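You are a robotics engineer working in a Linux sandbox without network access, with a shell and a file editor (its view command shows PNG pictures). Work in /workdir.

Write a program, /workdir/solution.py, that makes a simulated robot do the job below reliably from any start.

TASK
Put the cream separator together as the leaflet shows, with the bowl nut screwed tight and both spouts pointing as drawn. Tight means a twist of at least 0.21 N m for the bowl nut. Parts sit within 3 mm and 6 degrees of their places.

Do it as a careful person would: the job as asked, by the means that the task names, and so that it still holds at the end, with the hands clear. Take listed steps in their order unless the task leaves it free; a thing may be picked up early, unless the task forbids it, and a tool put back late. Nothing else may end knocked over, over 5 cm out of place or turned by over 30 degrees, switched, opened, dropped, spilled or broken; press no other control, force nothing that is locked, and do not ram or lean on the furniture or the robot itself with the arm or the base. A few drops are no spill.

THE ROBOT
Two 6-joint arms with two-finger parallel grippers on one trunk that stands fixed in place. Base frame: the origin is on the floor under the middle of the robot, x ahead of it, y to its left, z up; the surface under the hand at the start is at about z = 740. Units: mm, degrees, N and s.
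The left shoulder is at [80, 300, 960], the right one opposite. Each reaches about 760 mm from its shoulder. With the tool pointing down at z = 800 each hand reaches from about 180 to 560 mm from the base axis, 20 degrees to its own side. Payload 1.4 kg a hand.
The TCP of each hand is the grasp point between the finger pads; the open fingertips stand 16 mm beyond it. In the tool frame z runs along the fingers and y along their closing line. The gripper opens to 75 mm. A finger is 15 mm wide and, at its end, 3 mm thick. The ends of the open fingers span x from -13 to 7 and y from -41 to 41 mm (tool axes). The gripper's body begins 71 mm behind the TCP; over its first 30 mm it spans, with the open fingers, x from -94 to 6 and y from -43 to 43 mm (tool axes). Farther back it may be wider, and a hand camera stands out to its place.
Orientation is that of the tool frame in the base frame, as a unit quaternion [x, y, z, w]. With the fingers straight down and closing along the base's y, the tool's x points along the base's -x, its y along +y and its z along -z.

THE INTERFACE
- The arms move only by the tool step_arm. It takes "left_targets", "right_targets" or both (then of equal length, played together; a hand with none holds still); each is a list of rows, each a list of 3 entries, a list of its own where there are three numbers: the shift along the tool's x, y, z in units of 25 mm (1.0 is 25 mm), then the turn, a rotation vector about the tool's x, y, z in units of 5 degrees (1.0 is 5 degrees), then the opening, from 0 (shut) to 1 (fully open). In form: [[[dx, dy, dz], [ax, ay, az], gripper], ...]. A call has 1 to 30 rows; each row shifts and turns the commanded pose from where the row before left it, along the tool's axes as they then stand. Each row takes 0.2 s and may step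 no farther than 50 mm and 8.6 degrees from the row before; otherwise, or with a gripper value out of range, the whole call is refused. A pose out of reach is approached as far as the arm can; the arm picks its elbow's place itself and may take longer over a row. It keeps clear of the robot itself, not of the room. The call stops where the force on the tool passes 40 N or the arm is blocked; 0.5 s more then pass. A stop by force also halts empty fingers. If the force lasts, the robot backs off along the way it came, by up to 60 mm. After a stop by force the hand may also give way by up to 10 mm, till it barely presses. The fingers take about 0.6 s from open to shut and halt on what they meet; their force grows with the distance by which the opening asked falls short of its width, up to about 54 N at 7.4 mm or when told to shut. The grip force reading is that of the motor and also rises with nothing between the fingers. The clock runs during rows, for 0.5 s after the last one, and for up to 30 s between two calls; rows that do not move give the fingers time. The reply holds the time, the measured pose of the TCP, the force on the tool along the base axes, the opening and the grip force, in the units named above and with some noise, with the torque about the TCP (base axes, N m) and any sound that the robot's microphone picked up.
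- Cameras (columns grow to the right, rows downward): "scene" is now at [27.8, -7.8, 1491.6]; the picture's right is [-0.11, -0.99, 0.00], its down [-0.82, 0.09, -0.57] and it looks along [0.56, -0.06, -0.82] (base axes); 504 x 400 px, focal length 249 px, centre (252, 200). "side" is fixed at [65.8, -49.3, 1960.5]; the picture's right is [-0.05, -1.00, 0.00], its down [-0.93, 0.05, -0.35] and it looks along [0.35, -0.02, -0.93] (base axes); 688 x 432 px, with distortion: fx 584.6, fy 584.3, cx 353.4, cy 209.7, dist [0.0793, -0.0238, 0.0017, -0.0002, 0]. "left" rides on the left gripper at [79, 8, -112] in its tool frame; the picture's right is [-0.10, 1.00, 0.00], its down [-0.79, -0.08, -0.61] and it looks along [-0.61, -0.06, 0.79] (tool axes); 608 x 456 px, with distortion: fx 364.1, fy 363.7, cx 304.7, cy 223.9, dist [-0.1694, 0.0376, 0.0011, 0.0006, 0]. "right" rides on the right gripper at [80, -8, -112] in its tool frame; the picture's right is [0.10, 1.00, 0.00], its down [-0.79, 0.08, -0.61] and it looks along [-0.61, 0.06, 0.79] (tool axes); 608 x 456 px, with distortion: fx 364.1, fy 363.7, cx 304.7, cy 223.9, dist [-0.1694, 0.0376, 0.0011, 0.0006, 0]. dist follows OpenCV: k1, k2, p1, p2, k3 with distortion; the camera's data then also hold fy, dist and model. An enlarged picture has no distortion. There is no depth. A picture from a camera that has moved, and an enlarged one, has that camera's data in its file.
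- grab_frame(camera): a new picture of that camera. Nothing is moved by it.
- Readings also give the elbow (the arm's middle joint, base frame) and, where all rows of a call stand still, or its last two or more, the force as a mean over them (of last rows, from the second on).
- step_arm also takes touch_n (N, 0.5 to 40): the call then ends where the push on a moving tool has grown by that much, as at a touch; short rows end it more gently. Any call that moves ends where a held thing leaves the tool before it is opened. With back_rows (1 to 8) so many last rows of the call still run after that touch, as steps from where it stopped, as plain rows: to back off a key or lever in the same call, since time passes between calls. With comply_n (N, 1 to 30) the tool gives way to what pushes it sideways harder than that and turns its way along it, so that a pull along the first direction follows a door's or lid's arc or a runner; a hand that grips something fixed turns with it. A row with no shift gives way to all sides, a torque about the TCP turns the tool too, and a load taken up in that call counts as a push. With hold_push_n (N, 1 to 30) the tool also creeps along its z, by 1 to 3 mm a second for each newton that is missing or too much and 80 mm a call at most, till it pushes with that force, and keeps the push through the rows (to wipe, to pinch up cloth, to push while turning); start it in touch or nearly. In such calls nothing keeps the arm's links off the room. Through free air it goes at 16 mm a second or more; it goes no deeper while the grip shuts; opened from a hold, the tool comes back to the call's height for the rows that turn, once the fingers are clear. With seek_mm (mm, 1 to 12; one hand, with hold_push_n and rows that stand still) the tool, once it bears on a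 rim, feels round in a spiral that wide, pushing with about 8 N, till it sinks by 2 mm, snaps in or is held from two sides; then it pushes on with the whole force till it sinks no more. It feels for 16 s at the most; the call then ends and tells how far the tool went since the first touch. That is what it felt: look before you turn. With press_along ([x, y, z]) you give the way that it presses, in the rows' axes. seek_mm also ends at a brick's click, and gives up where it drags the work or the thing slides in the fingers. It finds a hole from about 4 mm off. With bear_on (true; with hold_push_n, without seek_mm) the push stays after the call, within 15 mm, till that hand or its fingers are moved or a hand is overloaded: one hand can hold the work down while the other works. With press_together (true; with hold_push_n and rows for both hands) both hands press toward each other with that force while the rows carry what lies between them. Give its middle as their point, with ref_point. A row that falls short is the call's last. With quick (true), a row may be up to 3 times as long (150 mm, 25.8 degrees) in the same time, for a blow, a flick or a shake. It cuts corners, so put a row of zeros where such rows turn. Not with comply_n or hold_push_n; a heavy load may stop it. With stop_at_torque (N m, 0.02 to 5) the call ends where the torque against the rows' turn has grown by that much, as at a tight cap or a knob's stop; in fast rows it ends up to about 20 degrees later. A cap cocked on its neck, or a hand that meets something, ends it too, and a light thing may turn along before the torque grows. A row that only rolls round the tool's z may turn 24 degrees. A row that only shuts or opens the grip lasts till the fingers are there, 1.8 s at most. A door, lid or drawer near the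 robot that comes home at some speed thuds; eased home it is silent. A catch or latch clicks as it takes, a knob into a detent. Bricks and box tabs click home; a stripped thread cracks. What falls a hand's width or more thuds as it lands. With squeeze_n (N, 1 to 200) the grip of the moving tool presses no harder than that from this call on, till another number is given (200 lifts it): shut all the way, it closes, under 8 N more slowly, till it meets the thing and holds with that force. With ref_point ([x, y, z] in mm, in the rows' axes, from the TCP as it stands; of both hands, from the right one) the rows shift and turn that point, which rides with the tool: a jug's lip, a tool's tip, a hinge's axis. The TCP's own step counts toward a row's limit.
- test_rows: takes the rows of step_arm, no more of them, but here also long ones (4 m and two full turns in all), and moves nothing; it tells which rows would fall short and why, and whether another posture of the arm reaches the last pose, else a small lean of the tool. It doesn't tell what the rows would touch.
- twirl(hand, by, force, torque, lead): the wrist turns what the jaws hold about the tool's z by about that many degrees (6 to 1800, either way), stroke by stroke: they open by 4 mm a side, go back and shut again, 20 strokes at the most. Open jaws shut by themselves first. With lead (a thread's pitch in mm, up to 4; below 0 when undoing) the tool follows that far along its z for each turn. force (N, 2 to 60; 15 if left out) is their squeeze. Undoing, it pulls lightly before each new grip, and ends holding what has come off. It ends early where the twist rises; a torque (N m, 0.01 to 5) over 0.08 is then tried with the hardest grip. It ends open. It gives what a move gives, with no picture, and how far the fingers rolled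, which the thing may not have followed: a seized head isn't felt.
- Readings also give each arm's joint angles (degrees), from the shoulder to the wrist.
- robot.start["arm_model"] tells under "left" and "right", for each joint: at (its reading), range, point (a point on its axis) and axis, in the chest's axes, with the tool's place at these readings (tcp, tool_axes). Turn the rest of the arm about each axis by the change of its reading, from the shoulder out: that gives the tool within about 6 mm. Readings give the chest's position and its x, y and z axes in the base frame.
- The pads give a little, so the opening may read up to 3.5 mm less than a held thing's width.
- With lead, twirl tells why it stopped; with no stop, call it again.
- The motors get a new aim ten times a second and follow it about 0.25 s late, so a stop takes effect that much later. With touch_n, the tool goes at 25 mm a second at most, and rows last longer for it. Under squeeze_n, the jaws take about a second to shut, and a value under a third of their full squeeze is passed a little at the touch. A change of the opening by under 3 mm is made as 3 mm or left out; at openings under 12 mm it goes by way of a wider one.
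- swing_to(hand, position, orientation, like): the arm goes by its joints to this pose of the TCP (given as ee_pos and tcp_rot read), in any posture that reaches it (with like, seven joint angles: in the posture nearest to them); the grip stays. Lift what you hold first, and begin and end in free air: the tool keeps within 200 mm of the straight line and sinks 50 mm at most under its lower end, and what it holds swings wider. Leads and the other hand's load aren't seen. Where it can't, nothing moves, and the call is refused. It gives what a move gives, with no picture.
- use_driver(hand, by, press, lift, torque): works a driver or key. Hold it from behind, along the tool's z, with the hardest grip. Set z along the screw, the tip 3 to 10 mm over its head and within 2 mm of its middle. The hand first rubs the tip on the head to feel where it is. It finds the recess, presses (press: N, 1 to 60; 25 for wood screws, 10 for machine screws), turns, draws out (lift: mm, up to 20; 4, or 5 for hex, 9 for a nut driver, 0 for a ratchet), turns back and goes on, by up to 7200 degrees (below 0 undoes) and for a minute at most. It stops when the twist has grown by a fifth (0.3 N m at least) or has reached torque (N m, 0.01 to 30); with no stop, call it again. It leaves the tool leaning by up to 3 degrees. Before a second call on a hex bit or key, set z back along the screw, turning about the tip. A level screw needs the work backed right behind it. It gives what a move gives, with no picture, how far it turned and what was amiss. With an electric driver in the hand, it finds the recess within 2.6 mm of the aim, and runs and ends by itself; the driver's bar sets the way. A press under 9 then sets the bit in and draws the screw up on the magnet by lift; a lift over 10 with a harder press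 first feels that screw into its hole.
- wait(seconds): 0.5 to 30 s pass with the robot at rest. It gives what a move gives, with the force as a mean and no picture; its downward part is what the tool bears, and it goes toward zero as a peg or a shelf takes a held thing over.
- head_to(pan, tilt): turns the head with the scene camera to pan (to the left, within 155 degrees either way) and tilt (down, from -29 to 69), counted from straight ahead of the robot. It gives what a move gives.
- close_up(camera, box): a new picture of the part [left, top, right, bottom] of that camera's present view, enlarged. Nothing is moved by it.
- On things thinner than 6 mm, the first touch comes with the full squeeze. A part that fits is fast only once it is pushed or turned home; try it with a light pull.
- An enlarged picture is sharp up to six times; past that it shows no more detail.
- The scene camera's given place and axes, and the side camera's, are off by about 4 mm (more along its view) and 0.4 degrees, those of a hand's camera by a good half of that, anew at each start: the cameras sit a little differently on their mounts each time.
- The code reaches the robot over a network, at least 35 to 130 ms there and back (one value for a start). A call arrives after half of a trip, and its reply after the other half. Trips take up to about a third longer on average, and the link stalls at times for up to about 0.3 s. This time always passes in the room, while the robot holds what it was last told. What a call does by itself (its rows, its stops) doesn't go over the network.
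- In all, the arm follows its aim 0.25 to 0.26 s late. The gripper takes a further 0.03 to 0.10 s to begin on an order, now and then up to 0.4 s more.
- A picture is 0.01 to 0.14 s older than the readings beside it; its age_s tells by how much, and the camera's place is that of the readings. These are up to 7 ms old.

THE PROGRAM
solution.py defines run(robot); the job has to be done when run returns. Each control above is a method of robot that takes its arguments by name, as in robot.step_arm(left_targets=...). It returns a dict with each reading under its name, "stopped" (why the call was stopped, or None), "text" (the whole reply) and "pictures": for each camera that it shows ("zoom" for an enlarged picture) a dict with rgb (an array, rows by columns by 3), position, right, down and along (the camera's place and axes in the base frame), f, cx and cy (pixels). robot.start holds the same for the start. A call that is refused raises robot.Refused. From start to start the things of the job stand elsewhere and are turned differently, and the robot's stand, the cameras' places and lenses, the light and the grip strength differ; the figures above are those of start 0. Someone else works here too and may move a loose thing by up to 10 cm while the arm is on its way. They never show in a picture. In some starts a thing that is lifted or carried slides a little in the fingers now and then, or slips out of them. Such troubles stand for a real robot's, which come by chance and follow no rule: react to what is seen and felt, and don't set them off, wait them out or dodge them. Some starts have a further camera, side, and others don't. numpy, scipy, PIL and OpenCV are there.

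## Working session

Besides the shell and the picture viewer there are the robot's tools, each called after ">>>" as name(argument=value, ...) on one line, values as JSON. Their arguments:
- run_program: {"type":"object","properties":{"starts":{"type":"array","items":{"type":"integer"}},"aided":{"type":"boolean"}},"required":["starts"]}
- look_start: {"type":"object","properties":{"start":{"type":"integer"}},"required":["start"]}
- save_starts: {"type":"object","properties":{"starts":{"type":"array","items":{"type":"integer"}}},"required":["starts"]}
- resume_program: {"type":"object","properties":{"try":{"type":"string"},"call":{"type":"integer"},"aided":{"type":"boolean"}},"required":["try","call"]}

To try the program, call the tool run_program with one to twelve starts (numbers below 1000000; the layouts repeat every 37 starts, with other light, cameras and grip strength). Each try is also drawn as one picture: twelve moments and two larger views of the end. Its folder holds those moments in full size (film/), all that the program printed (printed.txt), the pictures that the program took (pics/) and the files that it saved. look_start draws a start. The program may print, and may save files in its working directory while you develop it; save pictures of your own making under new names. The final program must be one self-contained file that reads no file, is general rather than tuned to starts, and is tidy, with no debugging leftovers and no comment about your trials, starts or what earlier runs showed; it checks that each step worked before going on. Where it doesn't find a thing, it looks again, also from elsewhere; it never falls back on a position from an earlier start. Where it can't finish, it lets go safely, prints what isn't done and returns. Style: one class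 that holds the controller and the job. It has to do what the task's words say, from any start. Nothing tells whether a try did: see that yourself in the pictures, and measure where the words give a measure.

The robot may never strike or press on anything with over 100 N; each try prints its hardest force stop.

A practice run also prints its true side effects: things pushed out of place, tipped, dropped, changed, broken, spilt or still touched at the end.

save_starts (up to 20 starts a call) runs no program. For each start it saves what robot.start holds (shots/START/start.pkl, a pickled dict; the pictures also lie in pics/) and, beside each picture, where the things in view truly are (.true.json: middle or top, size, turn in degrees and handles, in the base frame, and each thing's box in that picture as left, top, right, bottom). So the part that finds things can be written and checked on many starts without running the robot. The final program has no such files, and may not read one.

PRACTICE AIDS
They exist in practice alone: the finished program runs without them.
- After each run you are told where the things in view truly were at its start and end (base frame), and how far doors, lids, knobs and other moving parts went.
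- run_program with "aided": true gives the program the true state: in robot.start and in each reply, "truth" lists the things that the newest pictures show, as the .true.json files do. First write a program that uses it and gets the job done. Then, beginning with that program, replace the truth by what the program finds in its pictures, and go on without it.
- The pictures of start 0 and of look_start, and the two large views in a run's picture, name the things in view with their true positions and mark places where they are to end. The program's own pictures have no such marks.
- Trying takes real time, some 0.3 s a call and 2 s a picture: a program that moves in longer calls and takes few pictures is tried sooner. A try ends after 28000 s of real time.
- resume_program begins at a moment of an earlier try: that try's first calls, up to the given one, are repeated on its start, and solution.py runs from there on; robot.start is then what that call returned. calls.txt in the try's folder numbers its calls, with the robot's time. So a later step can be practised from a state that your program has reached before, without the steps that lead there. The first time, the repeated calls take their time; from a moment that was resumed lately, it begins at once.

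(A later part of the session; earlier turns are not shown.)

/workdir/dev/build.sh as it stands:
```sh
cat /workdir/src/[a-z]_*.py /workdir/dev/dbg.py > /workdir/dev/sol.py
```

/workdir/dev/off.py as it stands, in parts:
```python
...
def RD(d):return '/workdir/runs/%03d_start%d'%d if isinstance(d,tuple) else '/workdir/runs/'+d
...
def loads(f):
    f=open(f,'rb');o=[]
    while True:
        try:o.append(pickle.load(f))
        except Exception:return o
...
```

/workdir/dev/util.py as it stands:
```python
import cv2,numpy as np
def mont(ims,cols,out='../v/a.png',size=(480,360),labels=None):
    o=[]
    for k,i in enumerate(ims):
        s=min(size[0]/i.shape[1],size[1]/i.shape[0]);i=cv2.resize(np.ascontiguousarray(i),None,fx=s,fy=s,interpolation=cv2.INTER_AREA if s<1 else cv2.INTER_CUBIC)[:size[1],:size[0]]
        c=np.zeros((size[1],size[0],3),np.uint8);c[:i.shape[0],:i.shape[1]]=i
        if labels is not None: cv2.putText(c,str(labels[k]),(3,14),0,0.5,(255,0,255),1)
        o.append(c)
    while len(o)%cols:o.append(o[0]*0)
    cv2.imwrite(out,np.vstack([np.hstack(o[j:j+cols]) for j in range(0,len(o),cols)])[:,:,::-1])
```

```bash
cd /workdir; sed -n 300,545p src/j_job.py; cat dev/dbg.py dev/r2.py dev/r6.py dev/mk.sh
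```

```text
        angle = wrap(end - self.arms[hand].angles[0]) - wrap(bearing(start[:, 1]) - 90 - self.arms[hand].angles[0])
        turns = np.linspace(0, angle, int(abs(angle) / 7) + 2)
        self.trace(hand, [raised(swung(start, spot(self.base), turn), -sink * abs(turn)) for turn in turns])
        return self.reply[hand + "_ft_torque"][2]

    def screw_down(self, nut):
        """Run the nut down its thread stroke by stroke, and tighten it."""
        way = nut.way
        hand, tilt = max(product(HANDS, range(15, 46, 5)), key=lambda pair: len(self.sweep_range(*pair)) - pair[1] / 6)
        headings, twist = self.sweep_range(hand, tilt)[1:-1], 0
        entry = min(headings, key=lambda heading: self.effort(hand, approach(way, self.nut_grasp(heading, tilt))[1:])[0])
        poses = approach(way, grasp(way, pose(spot(nut)), entry, tilt))
        self.park(OTHER[hand])
        self.arms[hand].opening = way.opening
        self.travel(hand, lifted(hand, self.solve(hand, poses[1]), poses[1][2, 3] + 35, 3))
        self.look_at_stack(nut)
        self.close_in(hand, poses, way.point)
        for _ in range(40):
            self.sweep(hand, headings[0])
            depth = -self.measure_fitted(nut)[2]
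            self.settle(hand, self.nut_grasp(headings[0], tilt, depth), way.point, 1.1, 5)
            if depth < NUT_TRAVEL - 1.6 and twist < 0.16:
                self.work_fingers(hand, 0, way.force)
                twist, tight = self.sweep(hand, headings[-1], PITCH / 360), False
            else:
                twist, tight = 0, self.tighten(hand, headings)
            self.work_fingers(hand, way.opening)
            if tight:
                self.sweep(hand, entry)
                self.withdraw(hand, way)
                if depth < NUT_TRAVEL - 3:
                    raise Trouble("it binds above its seat")
                locate(nut, pose(self.seat("nut") - NUT_TRAVEL * UP))
                return
        raise Trouble("it does not come tight")

    def tighten(self, hand, headings):
        """Turn the nut in small steps with the firmest grip. Returns whether it came to resist enough."""
        arm = self.arms[hand]
        self.work_fingers(hand, 0)
        unloaded, twists = arm.command - arm.angles, [0]
        for heading in headings[1:]:
            twists.append(self.sweep(hand, heading, PITCH / 360))
            if min(twists[-2:]) >= TIGHT:
                break
        self.send(hand, [arm.angles + unloaded])
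        return min(twists[-2:]) >= TIGHT

    # -------------------------------------------------------------- the spouts

    def aim(self, spout):
        """Turn a spout in the stack to its heading, by the end of its channel."""
        point = np.array([0, 0, 10])

        def poses(tilt):
            tool = placed(spout) @ slanted((112, 0, spout.form.lines[-1, 1, 2] - 6), 180, tilt)
            return [tool @ pose(-point - back * UP) for back in (70, 25, 0)]

        hand, tilt = self.handiest(40, range(45, 81, 5), poses)
        self.reach(hand, poses(tilt)[0], 40)
        turn = self.measure_heading(spout)
        self.close_in(hand, poses(tilt), point)
        self.work_fingers(hand, 0, 15)
        goal = swung(self.tool(hand), spot(spout), turn)
        self.line(hand, goal, 3)
        self.settle(hand, goal, point, 1.2)
        self.work_fingers(hand, 50)
        self.line(hand, goal @ pose(-70 * UP))
        self.park(hand)

    def check_spouts(self):
        """The parts above may have turned a spout along; turning the lower one takes the upper one with it."""
        for spout in (thing for thing in self.stack[1:] if thing.kind in POINTED):
            for _ in range(4):
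                if abs(self.measure_heading(spout)) < 3.5:
                    break
                self.aim(spout)
            else:
                raise Trouble(f"the {spout.kind} spout does not point as drawn")

    # -------------------------------------------------------------- lost parts

    def tumble(self, views, kind, ground, ray, shifts):
        """The part of a kind that the views show best, however it lies, as (likeness, thing); a ray leads from the ground to it."""
        form, finds = SHAPES[kind], []
        step = max(3, form.bound / 10)
        places = [pose(ground + ray * depth(form, turn, form.middle) / ray[2], turn) @ pose(-form.middle) for turn in attitudes(kind)]
        for place in self.seek(views, body(kind, np.eye(4)), places, shifts, step)[:8]:
            thing = body(kind, place, (12, 12, 12, 8, 8, 8 if len(views) > 1 else 3))
            self.fit(views, [thing], reach=1.5 * step)
            score = np.mean(self.shown(views, thing) * np.minimum(1, [self.novelty(view, thing) / 0.65 for view in views]))
            finds.append((score * (spot(thing)[2] - depth(form, placed(thing)) > TABLE - 5), thing))
        return max(finds, key=lambda find: find[0])

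    def suspects(self, view, kind):
        """Parts of a kind in any pose, where a view shows their colour and something new, as (likeness, thing)."""
        xs, ys, bound = range(-260, 340, 3), range(-640, 640, 3), SHAPES[kind].bound
        table, camera = apply(placed(self.base), grid(xs, ys, [0])), self.camera_frame(view)[0]

        def on_table(source, *function):
            pixels = project(source.lens, apply(inv(self.camera_frame(source)[0]), table))
            return sample(self.filtered(source, *function), pixels.reshape(len(xs), len(ys), 2))

        if view.camera == "scene":
            change = on_table(view, tones) - on_table(self.first_view, tones)
            new = norm(change - np.median(change, axis=(0, 1)), axis=2) > 0.12
        else:
            new = self.visible(view, camera, apply(inv(camera), table)).reshape(len(xs), len(ys))
        weight = cv2.GaussianBlur(new * on_table(view, colour_field, SHAPES[kind].colour, view.wood, True), (0, 0), bound / 5).ravel()
        weight *= np.min([norm(table - SHOULDER[hand], axis=1) for hand in HANDS], axis=0) < 800
        found = []
        while len(found) < 6 and weight.max() > 0.02:
            centre = table[weight.argmax()]
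            weight[norm(table - centre, axis=1) < 1.3 * bound] = 0
            ray = unit(camera[:3, 3] - centre)
            points = centre + np.outer(range(1, 330, 3), ray)
            ground = points[self.visible(view, camera, apply(inv(camera), points)).argmax()]
            found.append(self.tumble([view], kind, ground, ray, grid(*[steps(0.7 * bound, max(2.5, bound / 12))] * 2, [0])))
        return found

    def inspect(self, sighting, guess):
        """Look from two more sides at what may be a lost part, and keep it if it is one."""
        kind, middle = guess.kind, apply(placed(guess), guess.form.middle)
        ray = unit(self.camera_frame(sighting)[0][:3, 3] - middle)
        hand, views = min(HANDS, key=lambda hand: norm(middle - SHOULDER[hand])), [sighting]
        self.inspected.append(middle)
        self.park(OTHER[hand])
        for angles in self.lookouts(hand, [middle], 2):
            self.travel(hand, angles)
            views.append(self.near_view(hand, guess, 45))
        drop = min(middle[2] - TABLE, depth(guess.form, placed(guess), guess.form.middle) + 25)
        score, thing = self.tumble(views, kind, middle - ray * drop / ray[2], ray, np.outer(range(-3, 60, 3), ray))
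        if score > 0.33 and len(views) > 1 and all(norm(spot(other) - spot(thing)) > 12 for other in self.things if other.kind == kind):
            if lean(placed(thing)) < 4:
                locate(thing, pose(spot(thing), yaw(placed(thing)) * UP))
            if lean(placed(thing)) > 135 and kind in RIMS:
                width = 2 * thing.form.radius
                thing.way = Record(**dict(vars(thing.way), height=RIMS[kind], width=width, opening=min(width + 14, SPAN)))
            self.things.append(thing)

    def promise(self, guess):
        """How well a view shows a supposed part, less for each time that its place has been inspected before."""
        score, thing = guess
        return score * 0.75 ** sum(norm(apply(placed(thing), thing.form.middle) - middle) < 25 for middle in self.inspected)

    def outlooks(self, kind):
        """Views of the table, first from the head, then from the hands."""
        yield self.table_view()
        for hand in HANDS[::-1]:
            for angles in self.lookouts(hand, self.cells(kind), 8):
                self.park(OTHER[hand])
                self.travel(hand, angles)
                yield self.wide_view(hand)

    def search(self, kind):
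        """Look for a part on the stack's axis, and then all over the table."""
        for hand in HANDS:
            self.park(hand)
        if self.tried and self.tried[-1].fitting:
            self.things.append(body(kind, self.tried[-1].place))
            with suppress(Trouble):
                self.measure_fitted(self.things[-1])
                return
        for view in self.outlooks(kind):
            guesses = self.sightings(view, kind, self.cells(kind)) + self.suspects(view, kind)
            for _ in range(3):
                guess = max(guesses, key=self.promise, default=None)
                if guess and self.promise(guess) > 0.2:
                    guesses = without(guesses, guess)
                    self.inspect(view, guess[1])
                if kind not in self.missing():
                    return

    # -------------------------------------------------------------- the job

    def next_part(self, kind):
        """The part of a kind to go on with: the one in a hand, else the one on the stack, else the farthest."""
        if kind in self.missing():
            self.search(kind)
        found = [thing for thing in without(self.things, *self.stack) if thing.kind == kind]
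        if not found:
            raise Trouble("it is not to be found")
        return max(found, key=lambda thing: (bool(thing.hand), self.on_axis(thing), spot(thing)[0]))

    def recover(self, kind):
        """After a trouble, bring the hands into free air."""
        for hand, arm in self.arms.items():
            thing = self.held(hand)
            if thing and self.caught(thing):
                self.let_go(thing)
            elif not self.parked(hand):
                if not thing:
                    self.work_fingers(hand, HANDLING[kind].opening)
                self.follow(hand, paced(hand, [arm.angles, lifted(hand, arm.angles, forward(hand, arm.angles)[2, 3] + 20, 3)]))

    def install(self, kind):
        """Fit the next part of a kind, trying anew after each trouble."""
        self.tried, self.inspected, trouble = [], [], None
        for _ in range(16):
            try:
                if trouble:
                    trouble = None
                    self.recover(kind)
                thing = self.next_part(kind)
                if not thing.hand:
                    if self.on_axis(thing) and self.accept(thing):
                        return
                    if kind == "ring" and self.caught(thing):
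                        self.tuck_in(thing)
                        continue
                    self.grip(thing, self.plan(thing))
                plan = self.tried[-1]
                self.revise(thing, plan)
                (self.put_on if plan.fitting else self.set_aside)(thing, plan)
            except (Trouble, self.robot.Refused) as error:
                trouble = error
        raise Trouble(f"{kind}: {trouble or 'it does not sit in its place'}")

    def clear_hands(self):
        """Set down what a hand still holds, and park both."""
        for hand in HANDS:
            thing = self.held(hand)
            if thing and self.caught(thing):
                self.let_go(thing)
            elif thing:
                plan = Record(place=pose(self.free_spots(thing)[0], yaw(self.where(thing)) * UP), fitting=False)
                self.revise(thing, plan)
                self.set_aside(thing, plan)
            self.park(hand)

    def assemble(self):
        try:
            self.survey()
            for kind in PARTS:
                self.install(kind)
            self.clear_hands()
            self.check_spouts()
            print("The separator is put together.")
        except (Trouble, self.robot.Refused) as trouble:
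            print(f"Stopped: {trouble}. Not done:", ", ".join(PARTS[len(self.stack[1:]):] + ("the last check of the spouts",)))
            with suppress(Trouble, self.robot.Refused):
                self.clear_hands()


def run(robot):
    Assembler(robot).assemble()


import pickle,time,traceback,glob,io,os,weakref,zlib
class Limit(Exception):pass
np.set_printoptions(precision=1,suppress=True,linewidth=200)
class Pic(np.ndarray):pass
class Prox:
    def __init__(s,r,n=0):s.r=r;s.n=n;s.limit=n+1700;s.start=r.start;s.Refused=r.Refused
    def __getattr__(s,k):
        def f(**a):
            if s.n>s.limit:s.limit+=40;raise Limit()
            try:o=getattr(s.r,k)(**a)
            finally:s.n+=1
            for c,l in o.get('pictures',{}).items():l['n']=s.n+1;l['cam']=c;l['truth']=o.get('truth')
            return o
        return f
class Pk(pickle.Pickler):
    def persistent_id(s,o):
        if isinstance(o,np.ndarray) and o.dtype==np.uint8 and o.ndim==3:return ('rgb',o.shape)
        if isinstance(o,Record) and hasattr(o,'stops') and o is HANDLING[o.kind]:return ('way',o.kind)
        if isinstance(o,Record) and hasattr(o,'hulls'):return ('form',[k for k in SHAPES if SHAPES[k] is o][0])
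class Up(pickle.Unpickler):
    def persistent_load(s,p):return np.broadcast_to(np.uint8(0),p[1]) if p[0]=='rgb' else (HANDLING if p[0]=='way' else SHAPES)[p[1]]
def snaps(d):
    f=open(d+'/snap.pkl','rb');o=[]
    while True:
        try:o.append(pickle.load(f))
        except Exception:return o
def thaw(A,b):
    d=Up(io.BytesIO(zlib.decompress(b) if b[0]==120 else b)).load();A.__dict__.update(d[0]);A.cache={};return d[1]
def fmt(x):
    if isinstance(x,Record):
        if hasattr(x,'kind'):return x.kind
        if hasattr(x,'tilt'):return '%s t%d s%d h%d y%.0f c%.1f%s%s'%(x.hand[0],x.tilt,x.side,x.heading,yaw(x.place),x.cost,' cr'*x.cramped,'' if x.fitting else ' relay %s lean %.0f'%(x.place[:3,3],lean(x.place)))
        if hasattr(x,'lens'):return 'pic%s'%x.lens.get('n')
    if isinstance(x,np.ndarray) and x.shape==(4,4):return str(x[:3,3])
    if isinstance(x,float):return '%.2f'%x
    return str(x)
class Dbg(Assembler):
    def __init__(s,robot,n=0):
        s.f=open('log.txt','w');s.sf=open('snap.pkl','wb');s.depth=0;super().__init__(Prox(robot,n))
    def log(s,*a):print('#%d %.0fs'%(s.robot.n,s.reply['time_s'])+' '*s.depth,*map(fmt,a),file=s.f,flush=True)
    def snap(s,tag,*extra):
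        if s.first_view:s.first_view.marks=[]
        d={k:v for k,v in s.__dict__.items() if k not in('robot','f','sf','cache','depth')};b=io.BytesIO();Pk(b).dump((d,extra));pickle.dump((s.robot.n,tag,zlib.compress(b.getvalue())),s.sf);s.sf.flush()
    def rel(s,t):
        w=s.where(t);return '%s lean %s'%(w[:3,3]-spot(s.base),np.degrees(w[:2,2]))
    def ft(s,h):return 'F%s T%s o%.1f'%(np.array(s.reply[h+'_ft_force']),s.reply[h+'_ft_torque'],s.reply[h+'_opening'])
    def camera_frame(s,v):
        if not hasattr(v,"slack"):v.slack=unknown([0]*6) if v.camera=="scene" else v.postures[v.camera].slack
        return super().camera_frame(v)
    def close_view(s,*a):
        v=super().close_view(*a)
        pickle.dump((s.robot.n,v.lens.get('truth'),[t.kind for t in s.things if t.hand]),open('truth.pkl','ab'));v.lens['truth']=None
        return v
    was=None
    def track(s,views,t,*a,**k):
        s.snap('pre',[Record(**dict(v.__dict__,marks=[])) for v in views],t,a,k);s.was=s.where(t);return super().track(views,t,*a,**k)
    def shown(s,*a):
        s.sc=super().shown(*a);return s.sc
    def confirm(s,views,t,*a):
        try:return super().confirm(views,t,*a)
        finally:
            d=s.where(t);w=d if s.was is None else s.was;s.was=None
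            s.log('  see',t,views[-1],' '.join('%.2f'%x for x in s.sc),s.rel(t),*([] if w is d else ['d',(d-w)[:3,3],'%.0f'%norm(rotvec(d@inv(w)))]),*(['amiss %.1f'%s.amiss(t)] if t.kind in POINTED else []))
            s.snap('fit',[Record(**dict(v.__dict__,marks=[])) for v in views],t)
    def tumble(s,views,*a):
        s.snap('tumble',[Record(**dict(v.__dict__,marks=[])) for v in views],*a);t0=time.process_time();r=super().tumble(views,*a);t=r[1]
        s.log('  tumble',views[-1],r[0],apply(placed(t),t.form.middle),'lean %.0f dir %.0f cpu %.0f'%(lean(placed(t)),bearing(placed(t)[:,2]),time.process_time()-t0));return r
    def suspects(s,v,k):
        v.camera=='scene' and cv2.imwrite('table%d.png'%s.robot.n,v.lens['rgb'][...,::-1]);s.snap('suspects',v,k);return super().suspects(v,k)
    def calibrate(s,v):
        cv2.imwrite('first.png',v.lens['rgb'][...,::-1]);return super().calibrate(v)
    def look_at_stack(s,t):
        a=[s.tool(h) for h in HANDS];r=super().look_at_stack(t);c=s.seat(t.kind)
        s.log('  stack',*[apply(s.tool(h)@inv(x),c)-c for h,x in zip(HANDS,a)],*['%s %s%s'%(x.kind[:2],(spot(x)-spot(s.base))[:2],' %.1f'%s.amiss(x) if x.kind in POINTED else '') for x in s.stack[1:] if HANDLING[x.kind].play]);return r
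    def settle(s,h,g,p,*a,**k):
        n=s.robot.n
        try:return super().settle(h,g,p,*a,**k)
        finally:s.log('  settle',s.robot.n-n,apply(g,p)-apply(s.tool(h),p),rotvec(g@inv(s.tool(h))))
    def trace(s,h,tools,**k):
        try:return super().trace(h,tools,**k)
        finally:
            if s.inside in('lower',):s.log('  at',s.rel(s.held(h)) if s.held(h) else '%.1f'%bearing(s.tool(h)[:,1]),s.ft(h))
    inside=None
    def send(s,h,path,**k):
        a=s.arms[h];b=(a.command,a.angles,a.play)
        try:return super().send(h,path,**k)
        finally:
            pickle.dump((s.robot.n,s.inside,h,*b,np.array(path),a.angles,s.reply[h+'_ft_force'],s.reply[h+'_ft_torque'],s.reply[h+'_opening'],bool(s.held(h))),open('send.pkl','ab'))
            x=[l for l in s.reply['text'].split('\n') if not l.startswith(('time_s','left','right','chest','head','stopped')) and 'so far' not in l]
            if x:s.log('TEXT',x)
            if s.inside=='press_home':s.log('  push',s.rel(s.held(h)) if s.held(h) else '',s.ft(h))
def spy(name):
    def f(s,*a,**k):
        if name=='install':s.snap('install',*a)
        quiet=name in('work_fingers','sweep','plan','accept')
        if not quiet:s.log(name,*a)
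        s.depth+=1;o=s.inside;s.inside=name;r='EXC'
        try:r=getattr(Assembler,name)(s,*a,**k);return r
        except Exception as e:
            if not hasattr(e,'seen'):e.seen=1;s.log('!!',name,repr(e)[:200])
            raise
        finally:
            s.depth-=1;s.inside=o
            if quiet:s.log(name,*a,'->',r,*([s.ft(a[0])] if name=='sweep' else []))
            elif r is not None and not isinstance(r,str):s.log(name,'->',r)
    setattr(Dbg,name,f)
for n in 'install grip press_home put_on set_aside align lower let_go accept screw_down tighten search recover work_fingers sweep plan aim centre tuck_in inspect'.split():
    if hasattr(Assembler,n):spy(n)
def resume(robot,d,n):
    A=Dbg(robot,n);thaw(A,[b for m,t,b in snaps('/workdir/runs/'+d) if m==n][-1])
    A.first_view.lens['rgb']=cv2.imread('/workdir/runs/%s/first.png'%d)[...,::-1].copy();cv2.imwrite('first.png',A.first_view.lens['rgb'][...,::-1]);return A
def run(robot):
    A=resume(robot,*RES) if RES else Dbg(robot)
    try:
        if not RES:A.survey();A.log('missing',A.missing(),spot(A.base),bearing(placed(A.base)[:,0]))
        for k in PARTS[len(A.stack)-1:UPTO]:
            if k=='disc' and 'FORCES' in globals():HANDLING[k].force=FORCES[(len(A.stack)+int(spot(A.base)[0]*10))%len(FORCES)]
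            A.install(k)
        A.clear_hands();A.snap('parked')
        if UPTO>30:A.check_spouts()
        A.close_view('scene',A.seat('plug')+30*UP,40)
    except Exception:A.log(traceback.format_exc())
    A.snap('end');print('fitted',len(A.stack)-1)
def run(robot):
    A=resume(robot,'029_start37',931)
    A.reply=robot.start;o={x[0]:x for x in loads('/workdir/runs/029_start37/send.pkl')}
    arm=A.arms['left'];arm.angles=read_joints(A.reply,'left');arm.command=o[941][3]
    arm.opening=22.;A.send('left',[arm.command],squeeze_n=200);print(arm.angles)
    A.send('left',o[942][6]);A.send('left',o[943][6]);print(arm.angles)
    for i in range(3):A.close_view('right',A.seat('tank')+40*UP,110);print(robot.wait(seconds=2)['text'][-60:])
def loads(f):
    f=open(f,'rb');o=[]
    while True:
        try:o.append(pickle.load(f))
        except Exception:return o
cd /workdir/dev; (cat ../src/[a-z]_*.py dbg.py; echo "RES=None;UPTO=99"; echo "$2"; cat $1) > ../solution.py; python -m pyflakes ../solution.py 2>/dev/null | head
```

```bash
cd /workdir/dev; cat cups.py; NB=1 python cups.py 29 '(33,34,38,40)' | tail -80; cat ls.py; cat ed.py
```

```text
from off import *
import sys,re
def track(d,names=('milk spout','cream spout','float chamber','float','milk tank')):
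    A=Assembler.__new__(Assembler);last={};o=[];thaw(A,snaps(RD(d))[0][2])
    ax=np.array([round(spot(A.base)[0]/50)*50,round((spot(A.base)[1]-30)/50)*50+30])
    ev=[(int(l.split()[0][1:]),' '.join(l.split()[2:4])) for l in open(RD(d)+'/log.txt') if re.match(r'#\d+ \d+s +(grip|align|lower|let_go|press_home|centre|aim)',l)]
    for m,tr,held in loads(RD(d)+'/truth.pkl'):
        ch=[]
        for t in tr or []:
            if t['name'] in names:
                f=foot(t);p=np.r_[f[:2]-ax,t['yaw']*('spout' in t['name'])];k=t['name'].split()[0 if 'spout' in t['name'] else -1]
                if norm(p[:2])<10 and k not in held and norm(p-last.get(k,99))>.7:last[k]=p;ch.append('%s %s'%(k[:2],','.join('%.0f'%x for x in (p if p[2] else p[:2]))))
        if ch:o.append('#%d %s: '%(m,[e for n,e in ev if n<m][-1].replace(' right','').replace(' left',''))+'; '.join(ch))
    print(d,' | '.join(o))
for s in eval(sys.argv[2]):track((int(sys.argv[1]),s))
(29, 33) #901 let_go milk: mi 0,0,89 | #951 let_go cream: mi 0,0,90; cr -1,0,-90 | #985 let_go chamber: cr -1,1,-90; ch -1,2 | #1025 let_go float: fl 0,1 | #1077 let_go tank: cr 0,-1,-90; ch 1,-2; fl 1,-2 | #1113 centre plug: mi -1,0,89; cr -1,-1,-90; ch -1,-2; fl -1,-2 | #1117 centre plug: ch 0,-1; fl 0,-2
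(29, 34) #839 let_go milk: mi -1,0,89 | #877 let_go cream: mi 0,-1,89; cr 1,-1,-90 | #912 let_go chamber: cr 0,0,-90; ch 1,0 | #945 let_go float: fl 1,1 | #1016 centre plug: ch -1,1; fl -1,1 | #1022 centre plug: ch 0,1; fl 0,1 | #1028 centre plug: cr 2,-1,-90; ch 2,-1; fl 2,0
(29, 38) #813 let_go milk: mi 0,-1,-9 | #874 let_go milk: mi 0,0,89 | #911 let_go cream: mi 0,-1,89; cr 0,-1,-90 | #943 let_go chamber: ch 0,-1 | #991 let_go float: fl 1,-1 | #1025 let_go tank: cr 1,0,-90; ch 1,0; fl 2,0 | #1066 centre plug: cr -1,-1,-90; ch -2,-1; fl -1,-1
(29, 40) #788 let_go milk: mi -1,-1,89 | #831 let_go cream: cr -1,-2,-90 | #863 let_go chamber: cr 0,-2,-90; ch 1,-2 | #901 let_go float: fl 0,-2 | #941 align tank: cr 1,-2,-90; ch 2,-1; fl 1,-2 | #960 align tank: ch 1,-2; fl 1,-3 | #991 let_go tank: mi 0,-1,89
import sys,re
L=open('/workdir/runs/%s/log.txt'%sys.argv[1]).read().split('\n');o=[];last=''
lo,hi=(int(x) for x in (sys.argv[2:4] or (0,1e9)))
for i,l in enumerate(L):
    m=re.match(r'#(\d+) \d+s +(.*)',l)
    if not m or not lo<=int(m[1])<=hi:continue
    n,t=m[1],re.sub(r' +',' ',m[2]);s=None
    if t.startswith('SABOT'):s='\n#%s %s'%(n,t)
    elif t.startswith('tumble') and 'inspect' in L[i-1]:
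        w=t.split();s='#%s I %.2f %s'%(n,float(w[2]),re.sub(r'\.\d| cpu.*','',' '.join(w[3:])))
    elif t.startswith('grip'):s='G '+re.sub(r' y\S+| relay \[.*\]','',t[5:])
    elif t.startswith('!!'):s='#%s !!'%n+re.sub(r'.*Error\(.|stopped in row \d+ \(\w+ hand\): |; the comm.*','',t)[:34]
    elif t.startswith(('FAILED','RECOV','tuck_in','aim')):s=t.split()[0]
    elif t.startswith('accept') and 'False' in t:s='#%s rej'%n
    elif t.startswith('search'):s='S'
    if s and s!=last:o.append(s)
    last=s or last
print(' | '.join(o))
def sub(f,*pairs):
    f='/workdir/src/'+f+'.py';s=open(f).read()
    for a,b in zip(pairs[::2],pairs[1::2]):
        if isinstance(a,tuple):
            i=s.index(a[0]);j=s.index(a[1],i+1) if a[1] else len(s);s=s[:i]+b+s[j:]
        else:
            assert s.count(a)==1,(s.count(a),a);s=s.replace(a,b)
    open(f,'w').write(s)
```

```bash
cd /workdir/runs; for s in 40 38 34; do echo == $s; sed -n '/press_home/,$p' 029_start$s/log.txt | cut -c1-190 | sed 's/  */ /g' | head -44; done
```

```text
== 40
#1021 1376s press_home plug 24
#1022 1377s work_fingers right 0 -> 16.50
#1023 1379s push [ -1.5 -1.7 234.8] lean [ 0.1 -0.1] F[ 0.3 -0.6 7.9] T[0.03, -0.04, 0.03] o16.5
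#1024 1380s push [ -4.8 -2.2 226.7] lean [1.4 0.2] F[-0.6 0.2 9.4] T[0.04, -0.05, -0.04] o16.5
#1025 1382s push [ -5.9 -2.2 225. ] lean [1.8 0.4] F[-0.9 0.6 16.7] T[0.0, -0.06, -0.03] o16.5
#1026 1384s push [ -7.9 -2.9 220.1] lean [2.5 0.6] F[ 1.3 -0.1 21.1] T[0.0, -0.1, 0.01] o16.5
#1027 1385s push [ -3.8 -2.2 226.9] lean [1.1 0.2] F[ 2. 0.5 13.4] T[-0.03, 0.05, -0.01] o16.5
#1028 1387s push [ -0.8 -1.2 230.6] lean [ 0.2 -0.1] F[1.7 1.7 2.3] T[-0.08, 0.17, 0.03] o16.5
#1028 1387s centre plug
#1030 1387s stack [-0.2 -0.1 -0. ] [ 0. -0.4 -0.1] mi [ 0.2 -0.4] 0.3 cr [ 0.7 -0.1] 0.8 ch [ 0.7 -0.4] fl [ 0.3 -0.2] ta [ 0.4 -0.9]
#1030 1387s let_go plug
#1031 1388s work_fingers right 38 -> 37.50
#1035 1392s stack [ 0. 0. -0.] [ 0.2 -0. 0. ] mi [ 0.2 -0.4] 0.2 cr [ 0.6 -0.1] 0.8 ch [ 0.7 -0.6] fl [ 0.3 -0.2] ta [ 0.5 -0.8]
#1035 1392s see plug pic1036 0.45 0.62 [ -1. -1.7 230.6] lean [0.7 0.2]
#1035 1392s accept plug -> True
#1038 1396s stack [0.1 0. 0. ] [-0.2 1.1 0.9] mi [0.3 0.1] 0.1 cr [0.8 0. ] 0.8 ch [ 1. -1.] fl [ 0.3 -0.2] ta [ 0.5 -0.8] pl [-0. -0.3]
#1040 1396s stack [0.1 0.1 0. ] [-0. -0. 0.] mi [0.5 0.3] 0.1 cr [ 0.9 -0.1] 0.9 ch [ 1. -1.] fl [ 0.3 -0.2] ta [ 0.5 -0.9] pl [ 0. -0.1]
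== 38
#1058 1430s press_home plug 24
#1059 1431s work_fingers right 0 -> 16.80
#1060 1433s push [ 0.2 0.5 238.9] lean [-1. -0.4] F[ 0.5 0.2 10.3] T[-0.03, 0.05, 0.01] o16.8
#1061 1434s push [ -2.4 -0.3 236.1] lean [-0.3 0.1] F[-1.6 -1.6 11.3] T[0.12, -0.08, 0.01] o16.8
#1062 1436s push [ -4.4 -1.4 232.1] lean [0.4 0.5] F[-1.4 -1. 17.9] T[0.06, -0.08, 0.0] o16.8
#1063 1438s push [-10.3 -4.8 217.7] lean [2.4 1.7] F[ 1.2 0.4 20.8] T[0.15, -0.21, 0.06] o16.8
#1064 1439s push [ -6.3 -2.5 224.3] lean [1.2 0.9] F[ 0.1 0.8 12.6] T[0.02, -0.01, -0.03] o16.8
#1065 1441s push [ -3.7 -1. 227.9] lean [0.5 0.4] F[ 1.3 0.8 -0.3] T[-0.03, 0.07, -0.02] o16.8
#1065 1441s centre plug
#1067 1441s stack [0.3 0.4 0. ] [-0.1 0.5 0.5] mi [-0.3 -0.3] -0.1 cr [-1.3 0.5] -0.3 ch [-2.3 0.8] fl [ 0.1 -0.5] ta [0.4 1.8]
#1071 1445s settle 4 [ 0.3 -1.1 0.2] [-0. -0.1 0.1]
#1073 1445s stack [0. 0. 0.] [-0. 0.3 0.2] mi [-0.2 -0.4] -0.1 cr [-1.3 0.5] -0.3 ch [-2.2 0.8] fl [ 0.1 -0.5] ta [0.8 1.1]
#1077 1448s settle 4 [-0.6 -0. -0.3] [-0.2 -0.1 0. ]
#1079 1448s stack [0.1 0.1 0. ] [-0.5 0.3 -0.4] mi [-0.2 -0.3] -0.1 cr [-1.1 0.6] -0.3 ch [-2. 0.8] fl [ 0.1 -0.5] ta [1.4 0.3]
#1080 1450s settle 1 [-0.5 0.1 0.3] [ 0. -0. 0.1]
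#1082 1450s stack [-0. -0. -0.] [0.1 0.3 0.3] mi [-0.2 -0.3] -0.1 cr [-1.2 0.6] -0.3 ch [-2. 0.8] fl [ 0.1 -0.5] ta [ 1.7 -0.2]
#1082 1450s settle 0 [-0.4 -0.1 0. ] [ 0. 0. -0.]
#1084 1450s stack [0. 0. 0.] [ 0. -0. 0.] mi [-0.2 -0.3] -0.1 cr [-1.1 0.6] -0.3 ch [-2. 0.8] fl [ 0.1 -0.5] ta [ 1.7 -0.2]
#1084 1450s settle 0 [-0.5 -0.2 0. ] [ 0. -0. -0.]
#1086 1450s stack [0. 0. 0.] [-0. -0. -0.] mi [-0.2 -0.3] -0.1 cr [-1.1 0.6] -0.3 ch [-2. 0.8] fl [ 0.1 -0.5] ta [ 1.7 -0.2]
#1090 1455s settle 4 [-0.6 0.4 -0.4] [-0.3 0.5 -0.1]
#1092 1455s stack [-0. -0. -0.] [-0.1 -0.3 -0.3] mi [-0.1 -0.3] -0.1 cr [-1.1 0.6] -0.3 ch [-2. 0.8] fl [ 0.1 -0.5] ta [ 0.9 -0.2]
#1092 1455s let_go plug
#1093 1457s work_fingers right 38 -> 37.40
#1097 1460s stack [0.1 0.1 0. ] [ 0.8 -0.3 1.1] mi [-0. -0.2] -0.1 cr [-1. 0.7] -0.3 ch [-1.9 0.9] fl [ 0.1 -0.5] ta [1.1 0.2]
#1097 1460s see plug pic1098 0.47 0.59 [ -3.2 -2.6 230. ] lean [0.5 0.5]
#1097 1460s accept plug -> True
#1100 1465s stack [ 0. -0. 0.1] [0. 0.8 1.1] mi [-0.1 -0.4] -0.2 cr [-1.2 0.4] -0.0 ch [-1.9 0.1] fl [ 0.1 -0.5] ta [-0.1 -1. ] pl [0.4 0.2]
#1102 1465s stack [-0. -0. -0.1] [-0. -0.1 -0.1] mi [-0.1 -0.5] -0.2 cr [-1.2 0.6] -0.0 ch [-1.8 -0.2] fl [ 0.1 -0.5] ta [-1.7 -1.7] pl [-2.5 -1.3]
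== 34
#1008 1394s press_home plug 24
#1009 1396s work_fingers left 0 -> 16.90
#1010 1397s push [ -5.3 3.2 232.3] lean [ 0.8 -0.7] F[ 1.2 -1.2 8.1] T[0.08, 0.09, 0.01] o16.9
#1011 1399s push [ -7.3 4.6 227.4] lean [ 1.4 -1.1] F[-0.3 0.3 11.5] T[-0.05, -0.07, 0.01] o16.9
#1012 1401s push [ -9.5 5.8 220.7] lean [ 2.4 -1.5] F[ 0.8 -0.2 17.8] T[-0.07, -0.06, 0.03] o16.9
#1013 1402s push [-10.7 5.9 217.1] lean [ 3. -1.8] F[ 1. -0.5 20. ] T[-0.15, -0.12, 0.02] o16.9
#1014 1404s push [ -7. 3.9 225.5] lean [ 1.9 -1.2] F[ 0.6 0.1 11.9] T[0.05, -0.03, -0.01] o16.9
#1015 1405s push [ -4.1 3. 229.7] lean [ 1.1 -0.8] F[-2.1 1.4 -2.6] T[-0.01, -0.02, -0.01] o16.9
#1015 1405s centre plug
#1017 1405s stack [ 0.1 -0.3 0.2] [ 0. -0.1 -0.1] mi [-0.9 -1. ] 0.2 cr [-0.9 0.8] -0.0 ch [-2.4 0.4] fl [-0.2 0.2] ta [-1.4 0.4]
#1021 1409s settle 4 [ 1. -0.1 -0.2] [0.1 0.2 0.1]
#1023 1409s stack [-0. -0.2 -0.7] [ 0.1 -0. 0.1] mi [-0.7 -0.9] 0.1 cr [-1. 0.4] -0.1 ch [-1.6 0.3] fl [-0.2 0.2] ta [-0.4 1.1]
#1027 1413s settle 4 [-1. 0.3 -0.4] [-0. 0. 0.]
#1029 1413s stack [-0.4 0.4 -0. ] [-0.9 0.9 -0. ] mi [-1.1 -0. ] 0.2 cr [-0.2 -0.2] -0.2 ch [-0. -0.5] fl [-0.2 0.2] ta [ 0.7 -0.4]
#1029 1413s let_go plug
#1030 1415s work_fingers left 38 -> 37.90
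#1034 1418s stack [-0. -0.1 -0. ] [ 0.5 -0.3 0.1] mi [-0.3 -0.2] 0.2 cr [ 0.2 -0.2] -0.2 ch [ 0.5 -0.6] fl [-0.2 0.2] ta [ 1.5 -0.3]
#1034 1418s see plug pic1035 0.68 0.41 [ -0.6 0.5 230.2] lean [ 1.1 -1. ]
#1034 1418s accept plug -> True
#1037 1423s stack [ 1.2 1.8 -0.8] [ 0. 0.1 -0. ] mi [-0.3 -0.3] 0.1 cr [0.3 0.3] -0.2 ch [ 0.8 -0.2] fl [-0.2 0.2] ta [ 1.6 -0.2] pl [1. 0.6]
#1039 1423s stack [0.1 0.1 0. ] [-0. 0. -0.] mi [-0.3 -0.7] 0.5 cr [0.4 0.5] -0.2 ch [0.9 0.1] fl [-0.2 0.2] ta [1.7 0.1] pl [1.1 0.8]
```

```bash
cd /workdir/dev; cat off.py; cat cupfit.py; sed -n '/^#9[23][0-9] /p;/^#94[0-9] /p' ../runs/029_start37/log.txt | cut -c1-170 | sed 's/  */ /g' | tail -22; python - <<E
from off import *
for m,tr,held in loads(RD((29,38))+'/truth.pkl')[-2:]:
    print(m,[(t['name'],t.get('middle',t.get('top'))) for t in tr]); print(tr[-1])
E
```

```text
import os,pickle,time,glob
os.environ.get('NB') or os.system('sh /workdir/dev/build.sh')
from sol import *
from util import mont
np.set_printoptions(precision=2,suppress=True,linewidth=200)
TRUTH=pickle.load(open('/workdir/dev/truth.pkl','rb'))
NAMES={'bowl bottom':'bottom','rubber ring':'ring','distributor cone':'cone','cone disc':'disc','necked disc':'neck','bowl hood':'hood','milk spout':'milk','cream spout':'cream','float chamber':'chamber','float':'float','bowl nut':'nut','tank stopper':'plug','supply tank':'tank'}
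def foot(t):
    c=np.array(t['centre'],float);c[2]=t['foot_top_z'][0]
    if 'spout' in t['name']:c-=33*rot(t['yaw']*UP)[:,0]
    return c
def fake(s):return Assembler(Record(start=pickle.load(open('/workdir/shots/%d/start.pkl'%(s%37),'rb'))))
def draw(A,view,things=None,k=1,marks=False,box=None):
    im=view.lens['rgb'];o=np.zeros(2)
    if box is not None:
        box=np.maximum(np.array(box).astype(int),0);im=im[box[1]:box[3],box[0]:box[2]];o=box[:2]
    im=cv2.resize(im,None,fx=k,fy=k,interpolation=cv2.INTER_CUBIC);C=A.camera_frame(view)[0]
    ms=view.marks if marks else [A.edges_of(view,C,t,450) for t in (A.things if things is None else things)]
    for m in ms:
        if not m:continue
        P=project(view.lens,apply(A.seen_from(view,C,m.thing),m.points))
        for i,p in enumerate(P):cv2.circle(im,tuple((((p-o+.5)*k-.5)*16).astype(int).tolist()),14,(0,255,0) if not hasattr(m,'hits') or m.hits[i] else (255,0,255),-1,cv2.LINE_AA,4)
    return im
def crop(A,view,t,size=300,**k):
    C=A.camera_frame(view)[0];X=apply(A.seen_from(view,C,t),t.form.middle);p=project(view.lens,X);r=t.form.bound*1.1*view.lens['f']/X[2]
    return draw(A,view,k.pop('things',[t]),size/2/r,box=np.r_[p-r,p+r],**k)
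def fingers(A):return [g for h in HANDS for g in A.arms[h].grip[:2]]
def poserr(A,s):
    P=[(spot(t)[:2],min((foot(x)[:2] for x in TRUTH[s%37] if NAMES[x['name']]==t.kind),key=lambda x:norm(x-spot(t)[:2]))) for t in A.things if t.kind in [NAMES[x['name']] for x in TRUTH[0]]]
    a,b=(np.array(P)@[1,1j]).T;k=np.polyfit(b-450,a-b,1);r=a-b-np.polyval(k,b-450)
    return 'shift %.1f %.1f scale %.2f%% rot %.2f rms %.2f max %.2f'%(k[1].real,k[1].imag,100*k[0].real,57.3*k[0].imag,abs(r).std()+abs(r).mean()*0+np.sqrt((abs(r)**2).mean())*0,abs(r).max())
_S={}
def RD(d):return '/workdir/runs/%03d_start%d'%d if isinstance(d,tuple) else '/workdir/runs/'+d
_J={}
def pic(d,l):
    import json
    if d not in _J:_J[d]=[(f,json.load(open(f))) for f in sorted(glob.glob(RD(d)+'/pics/*.json')) if 'true' not in f]
    e,f=min((abs(j['f']-l['f'])+abs(j['cx']-l['cx'])+abs(j['cy']-l['cy'])+norm(np.array(j['position'])-l['position']),f) for f,j in _J[d])
    assert e<1,e
    l['rgb']=cv2.imread(f[:-4]+'png')[:,:,::-1].copy()
def at(d,n,tag='fit'):
    "state at picture n"
    if d not in _S:_S[d]=snaps(RD(d))
    A=Assembler.__new__(Assembler);x=thaw(A,[b for m,t,b in _S[d] if m==n-(tag in('fit','pre')) and t==tag][-1])
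    if tag in('fit','pre'):
        for v in x[0]:pic(d,v.lens)
    return (A,*x)
def show(L,cols=2,size=(608,456),allthings=False):
    ims=[];lab=[]
    for d,n in L:
        A,V,t=at(d,n)
        for v in V:ims.append(draw(A,v,A.things if allthings else [t]));lab.append('%s %d %s'%(d,n,v.camera[0]))
    mont(ims,cols,size=size,labels=lab)
def loads(f):
    f=open(f,'rb');o=[]
    while True:
        try:o.append(pickle.load(f))
        except Exception:return o
def sends(d,lo=0,hi=1e9,pr=True):
    f=open(RD(d)+'/send.pkl','rb');o=[]
    while True:
        try:o.append(pickle.load(f))
        except Exception:break
    g=lambda v,k=1:' '.join('%.*f'%(k,x) for x in v)
    for n,ins,h,c0,a0,pl,path,a1,F,T,op,held in o:
        if pr and lo<=n<=hi:print(n,ins[:3],len(path),'dc',g(path[-1]-c0),'| res',g(path[-1]-a1),'| p',g(apply(forward(h,a1),(2,0,10))),'| F',g(F,0))
    return o
def tru(v,name):return [(t['centre'],t['foot_top_z']) for t in v.lens['truth'] if t['name']==name]
from off import *
import off,sys
def data():
    for s in (33,34,37,38,40):
        d=(29,s);T={m+1:tr for m,tr,h in loads(RD(d)+'/truth.pkl')}
        for m,tag,b in snaps(RD(d)):
            if tag!='fit' or m<600 or s==37 and m>940:continue
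            A=Assembler.__new__(Assembler);V,t=thaw(A,b)
            if len(V)<2 or not any(x.kind=='cream' for x in A.stack):continue
            for v in V:pic(d,v.lens)
            ax=np.array([round(spot(A.base)[0]/50)*50,round((spot(A.base)[1]-30)/50)*50+30])
            tr={NAMES.get(x['name'],'tank'):foot(x)[:2]-ax for k in(m,m+1) for x in T.get(k) or [] if x['name'] in('milk spout','cream spout','float chamber','milk tank')}
            yield s,m,A,V,t,tr
def ev(f,pr=0):
    E={}
    for s,m,A,V,t,tr in data():
        f(A,V,t)
        for x in A.stack+[t]*(not t.hand):
            if x.kind in tr:E.setdefault(x.kind,[]).append(np.r_[s,(spot(x)-spot(A.base))[:2]-tr[x.kind]])
    for k,e in E.items():
        e=np.array(e);print('  ',k,len(e),'mean',e[:,1:].mean(0),'sd',e[:,1:].std(0),*[e[e[:,0]==s,1:].mean(0).round(1) for s in sorted(set(e[:,0]))])
def wide(sp,z=0):
    def f(A,V,t):
        L=[x for x in A.stack if x.form.radius>50]
        for x in L[1:]:locate(x,placed(x),(0,0,3*(x.kind in POINTED),sp,sp,z))
        A.fit(V,L+[t],reach=2);A.fit(V,L+[t],reach=2)
    return f
if __name__=='__main__':
    ev(lambda *a:0);print('wide');ev(wide(5));print('widez');ev(wide(5,.4))
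#928 1327s settle 6 [ 0.6 -0.2 -0.5] [ 0. 0. -0.4]
#928 1327s align tank l t50 s1 h10 y-30 c2.7 234
#931 1329s stack [-0.3 0.9 -1.2] [ 0. -0.1 -0.2] mi [-0.2 -0.8] 0.2 cr [ 1.1 -1.3] 0.7 ch [ 1.4 -0.7] fl [ 2.3 -1.3]
#931 1329s see tank pic932 0.48 0.45 [ 1. -0.4 231.8] lean [ 0.3 -0.5] d [ 0.4 0.2 -0.4] 0
#932 1332s settle 1 [ 0.5 -0.6 0.9] [-0.3 -0.2 -0.8]
#932 1332s lower tank [ 446.2 -117.6 960. ]
#933 1333s at [ 0. -1.2 231.9] lean [-0. 0.1] F[ 2.6 -3. -0.2] T[0.2, -0.04, 0.0] o3.6
#934 1333s at [ 0.1 -0.9 226.9] lean [ 0.1 -0. ] F[ 1.8 -1.7 -1.8] T[0.18, -0.02, 0.01] o3.6
#935 1334s at [ 0.5 -0.8 225.2] lean [ 0. -0.] F[-0.6 0.6 -2.1] T[0.19, -0.06, 0.05] o3.6
#936 1335s at [ 1.2 -1.3 223.9] lean [-0.6 0.2] F[ 3. -2.8 0.3] T[0.14, -0.02, 0.01] o3.6
#937 1336s at [ 1.3 -2.2 220.6] lean [-0.6 0.4] F[-0.7 0.4 -0.9] T[0.1, 0.11, -0.04] o3.6
#938 1337s lower -> True
#940 1338s settle 2 [ 0.5 0.5 -0.7] [0.5 0.3 0.3]
#940 1338s let_go tank
#941 1339s work_fingers left 22 -> 21.60
#945 1342s stack [ 0. -1.2 1.3] [ 0.3 -0.4 -0.2] mi [-0.4 -0.7] 0.2 cr [ 0.1 -0.5] -0.1 ch [0.8 0. ] fl [0.4 0.4]
#945 1342s see tank pic946 0.11 -0.02 [ -2. -0.7 238. ] lean [0.2 0.5]
#945 1342s !! accept RuntimeError('it is not where it was expected')
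#945 1342s accept tank -> EXC
#945 1342s recover tank
#946 1344s work_fingers left 22 -> 21.60
#947 1346s search tank
1102 [('bowl bottom', None), ('rubber ring', None), ('distributor cone', None), ('cone disc', None), ('cone disc', None), ('cone disc', None), ('cone disc', None), ('cone disc', None), ('cone disc', None), ('cone disc', None), ('necked disc', None), ('bowl hood', None), ('milk spout', None), ('cream spout', None), ('float chamber', None), ('float', None)]
{'name': 'float', 'centre': [499.0, -21.0, 947.0], 'size': [58.0, 58.0, 26.0], 'yaw': -57.0, 'tilt': 0, 'foot_top_z': [934.0, 960.0]}
1103 [('bowl bottom', None), ('rubber ring', None), ('distributor cone', None), ('cone disc', None), ('cone disc', None), ('cone disc', None), ('cone disc', None), ('cone disc', None), ('cone disc', None), ('cone disc', None), ('necked disc', None), ('bowl hood', None), ('milk spout', None), ('cream spout', None), ('float chamber', None), ('float', None)]
{'name': 'float', 'centre': [499.0, -21.0, 947.0], 'size': [58.0, 58.0, 26.0], 'yaw': -57.0, 'tilt': 0, 'foot_top_z': [934.0, 960.0]}
```

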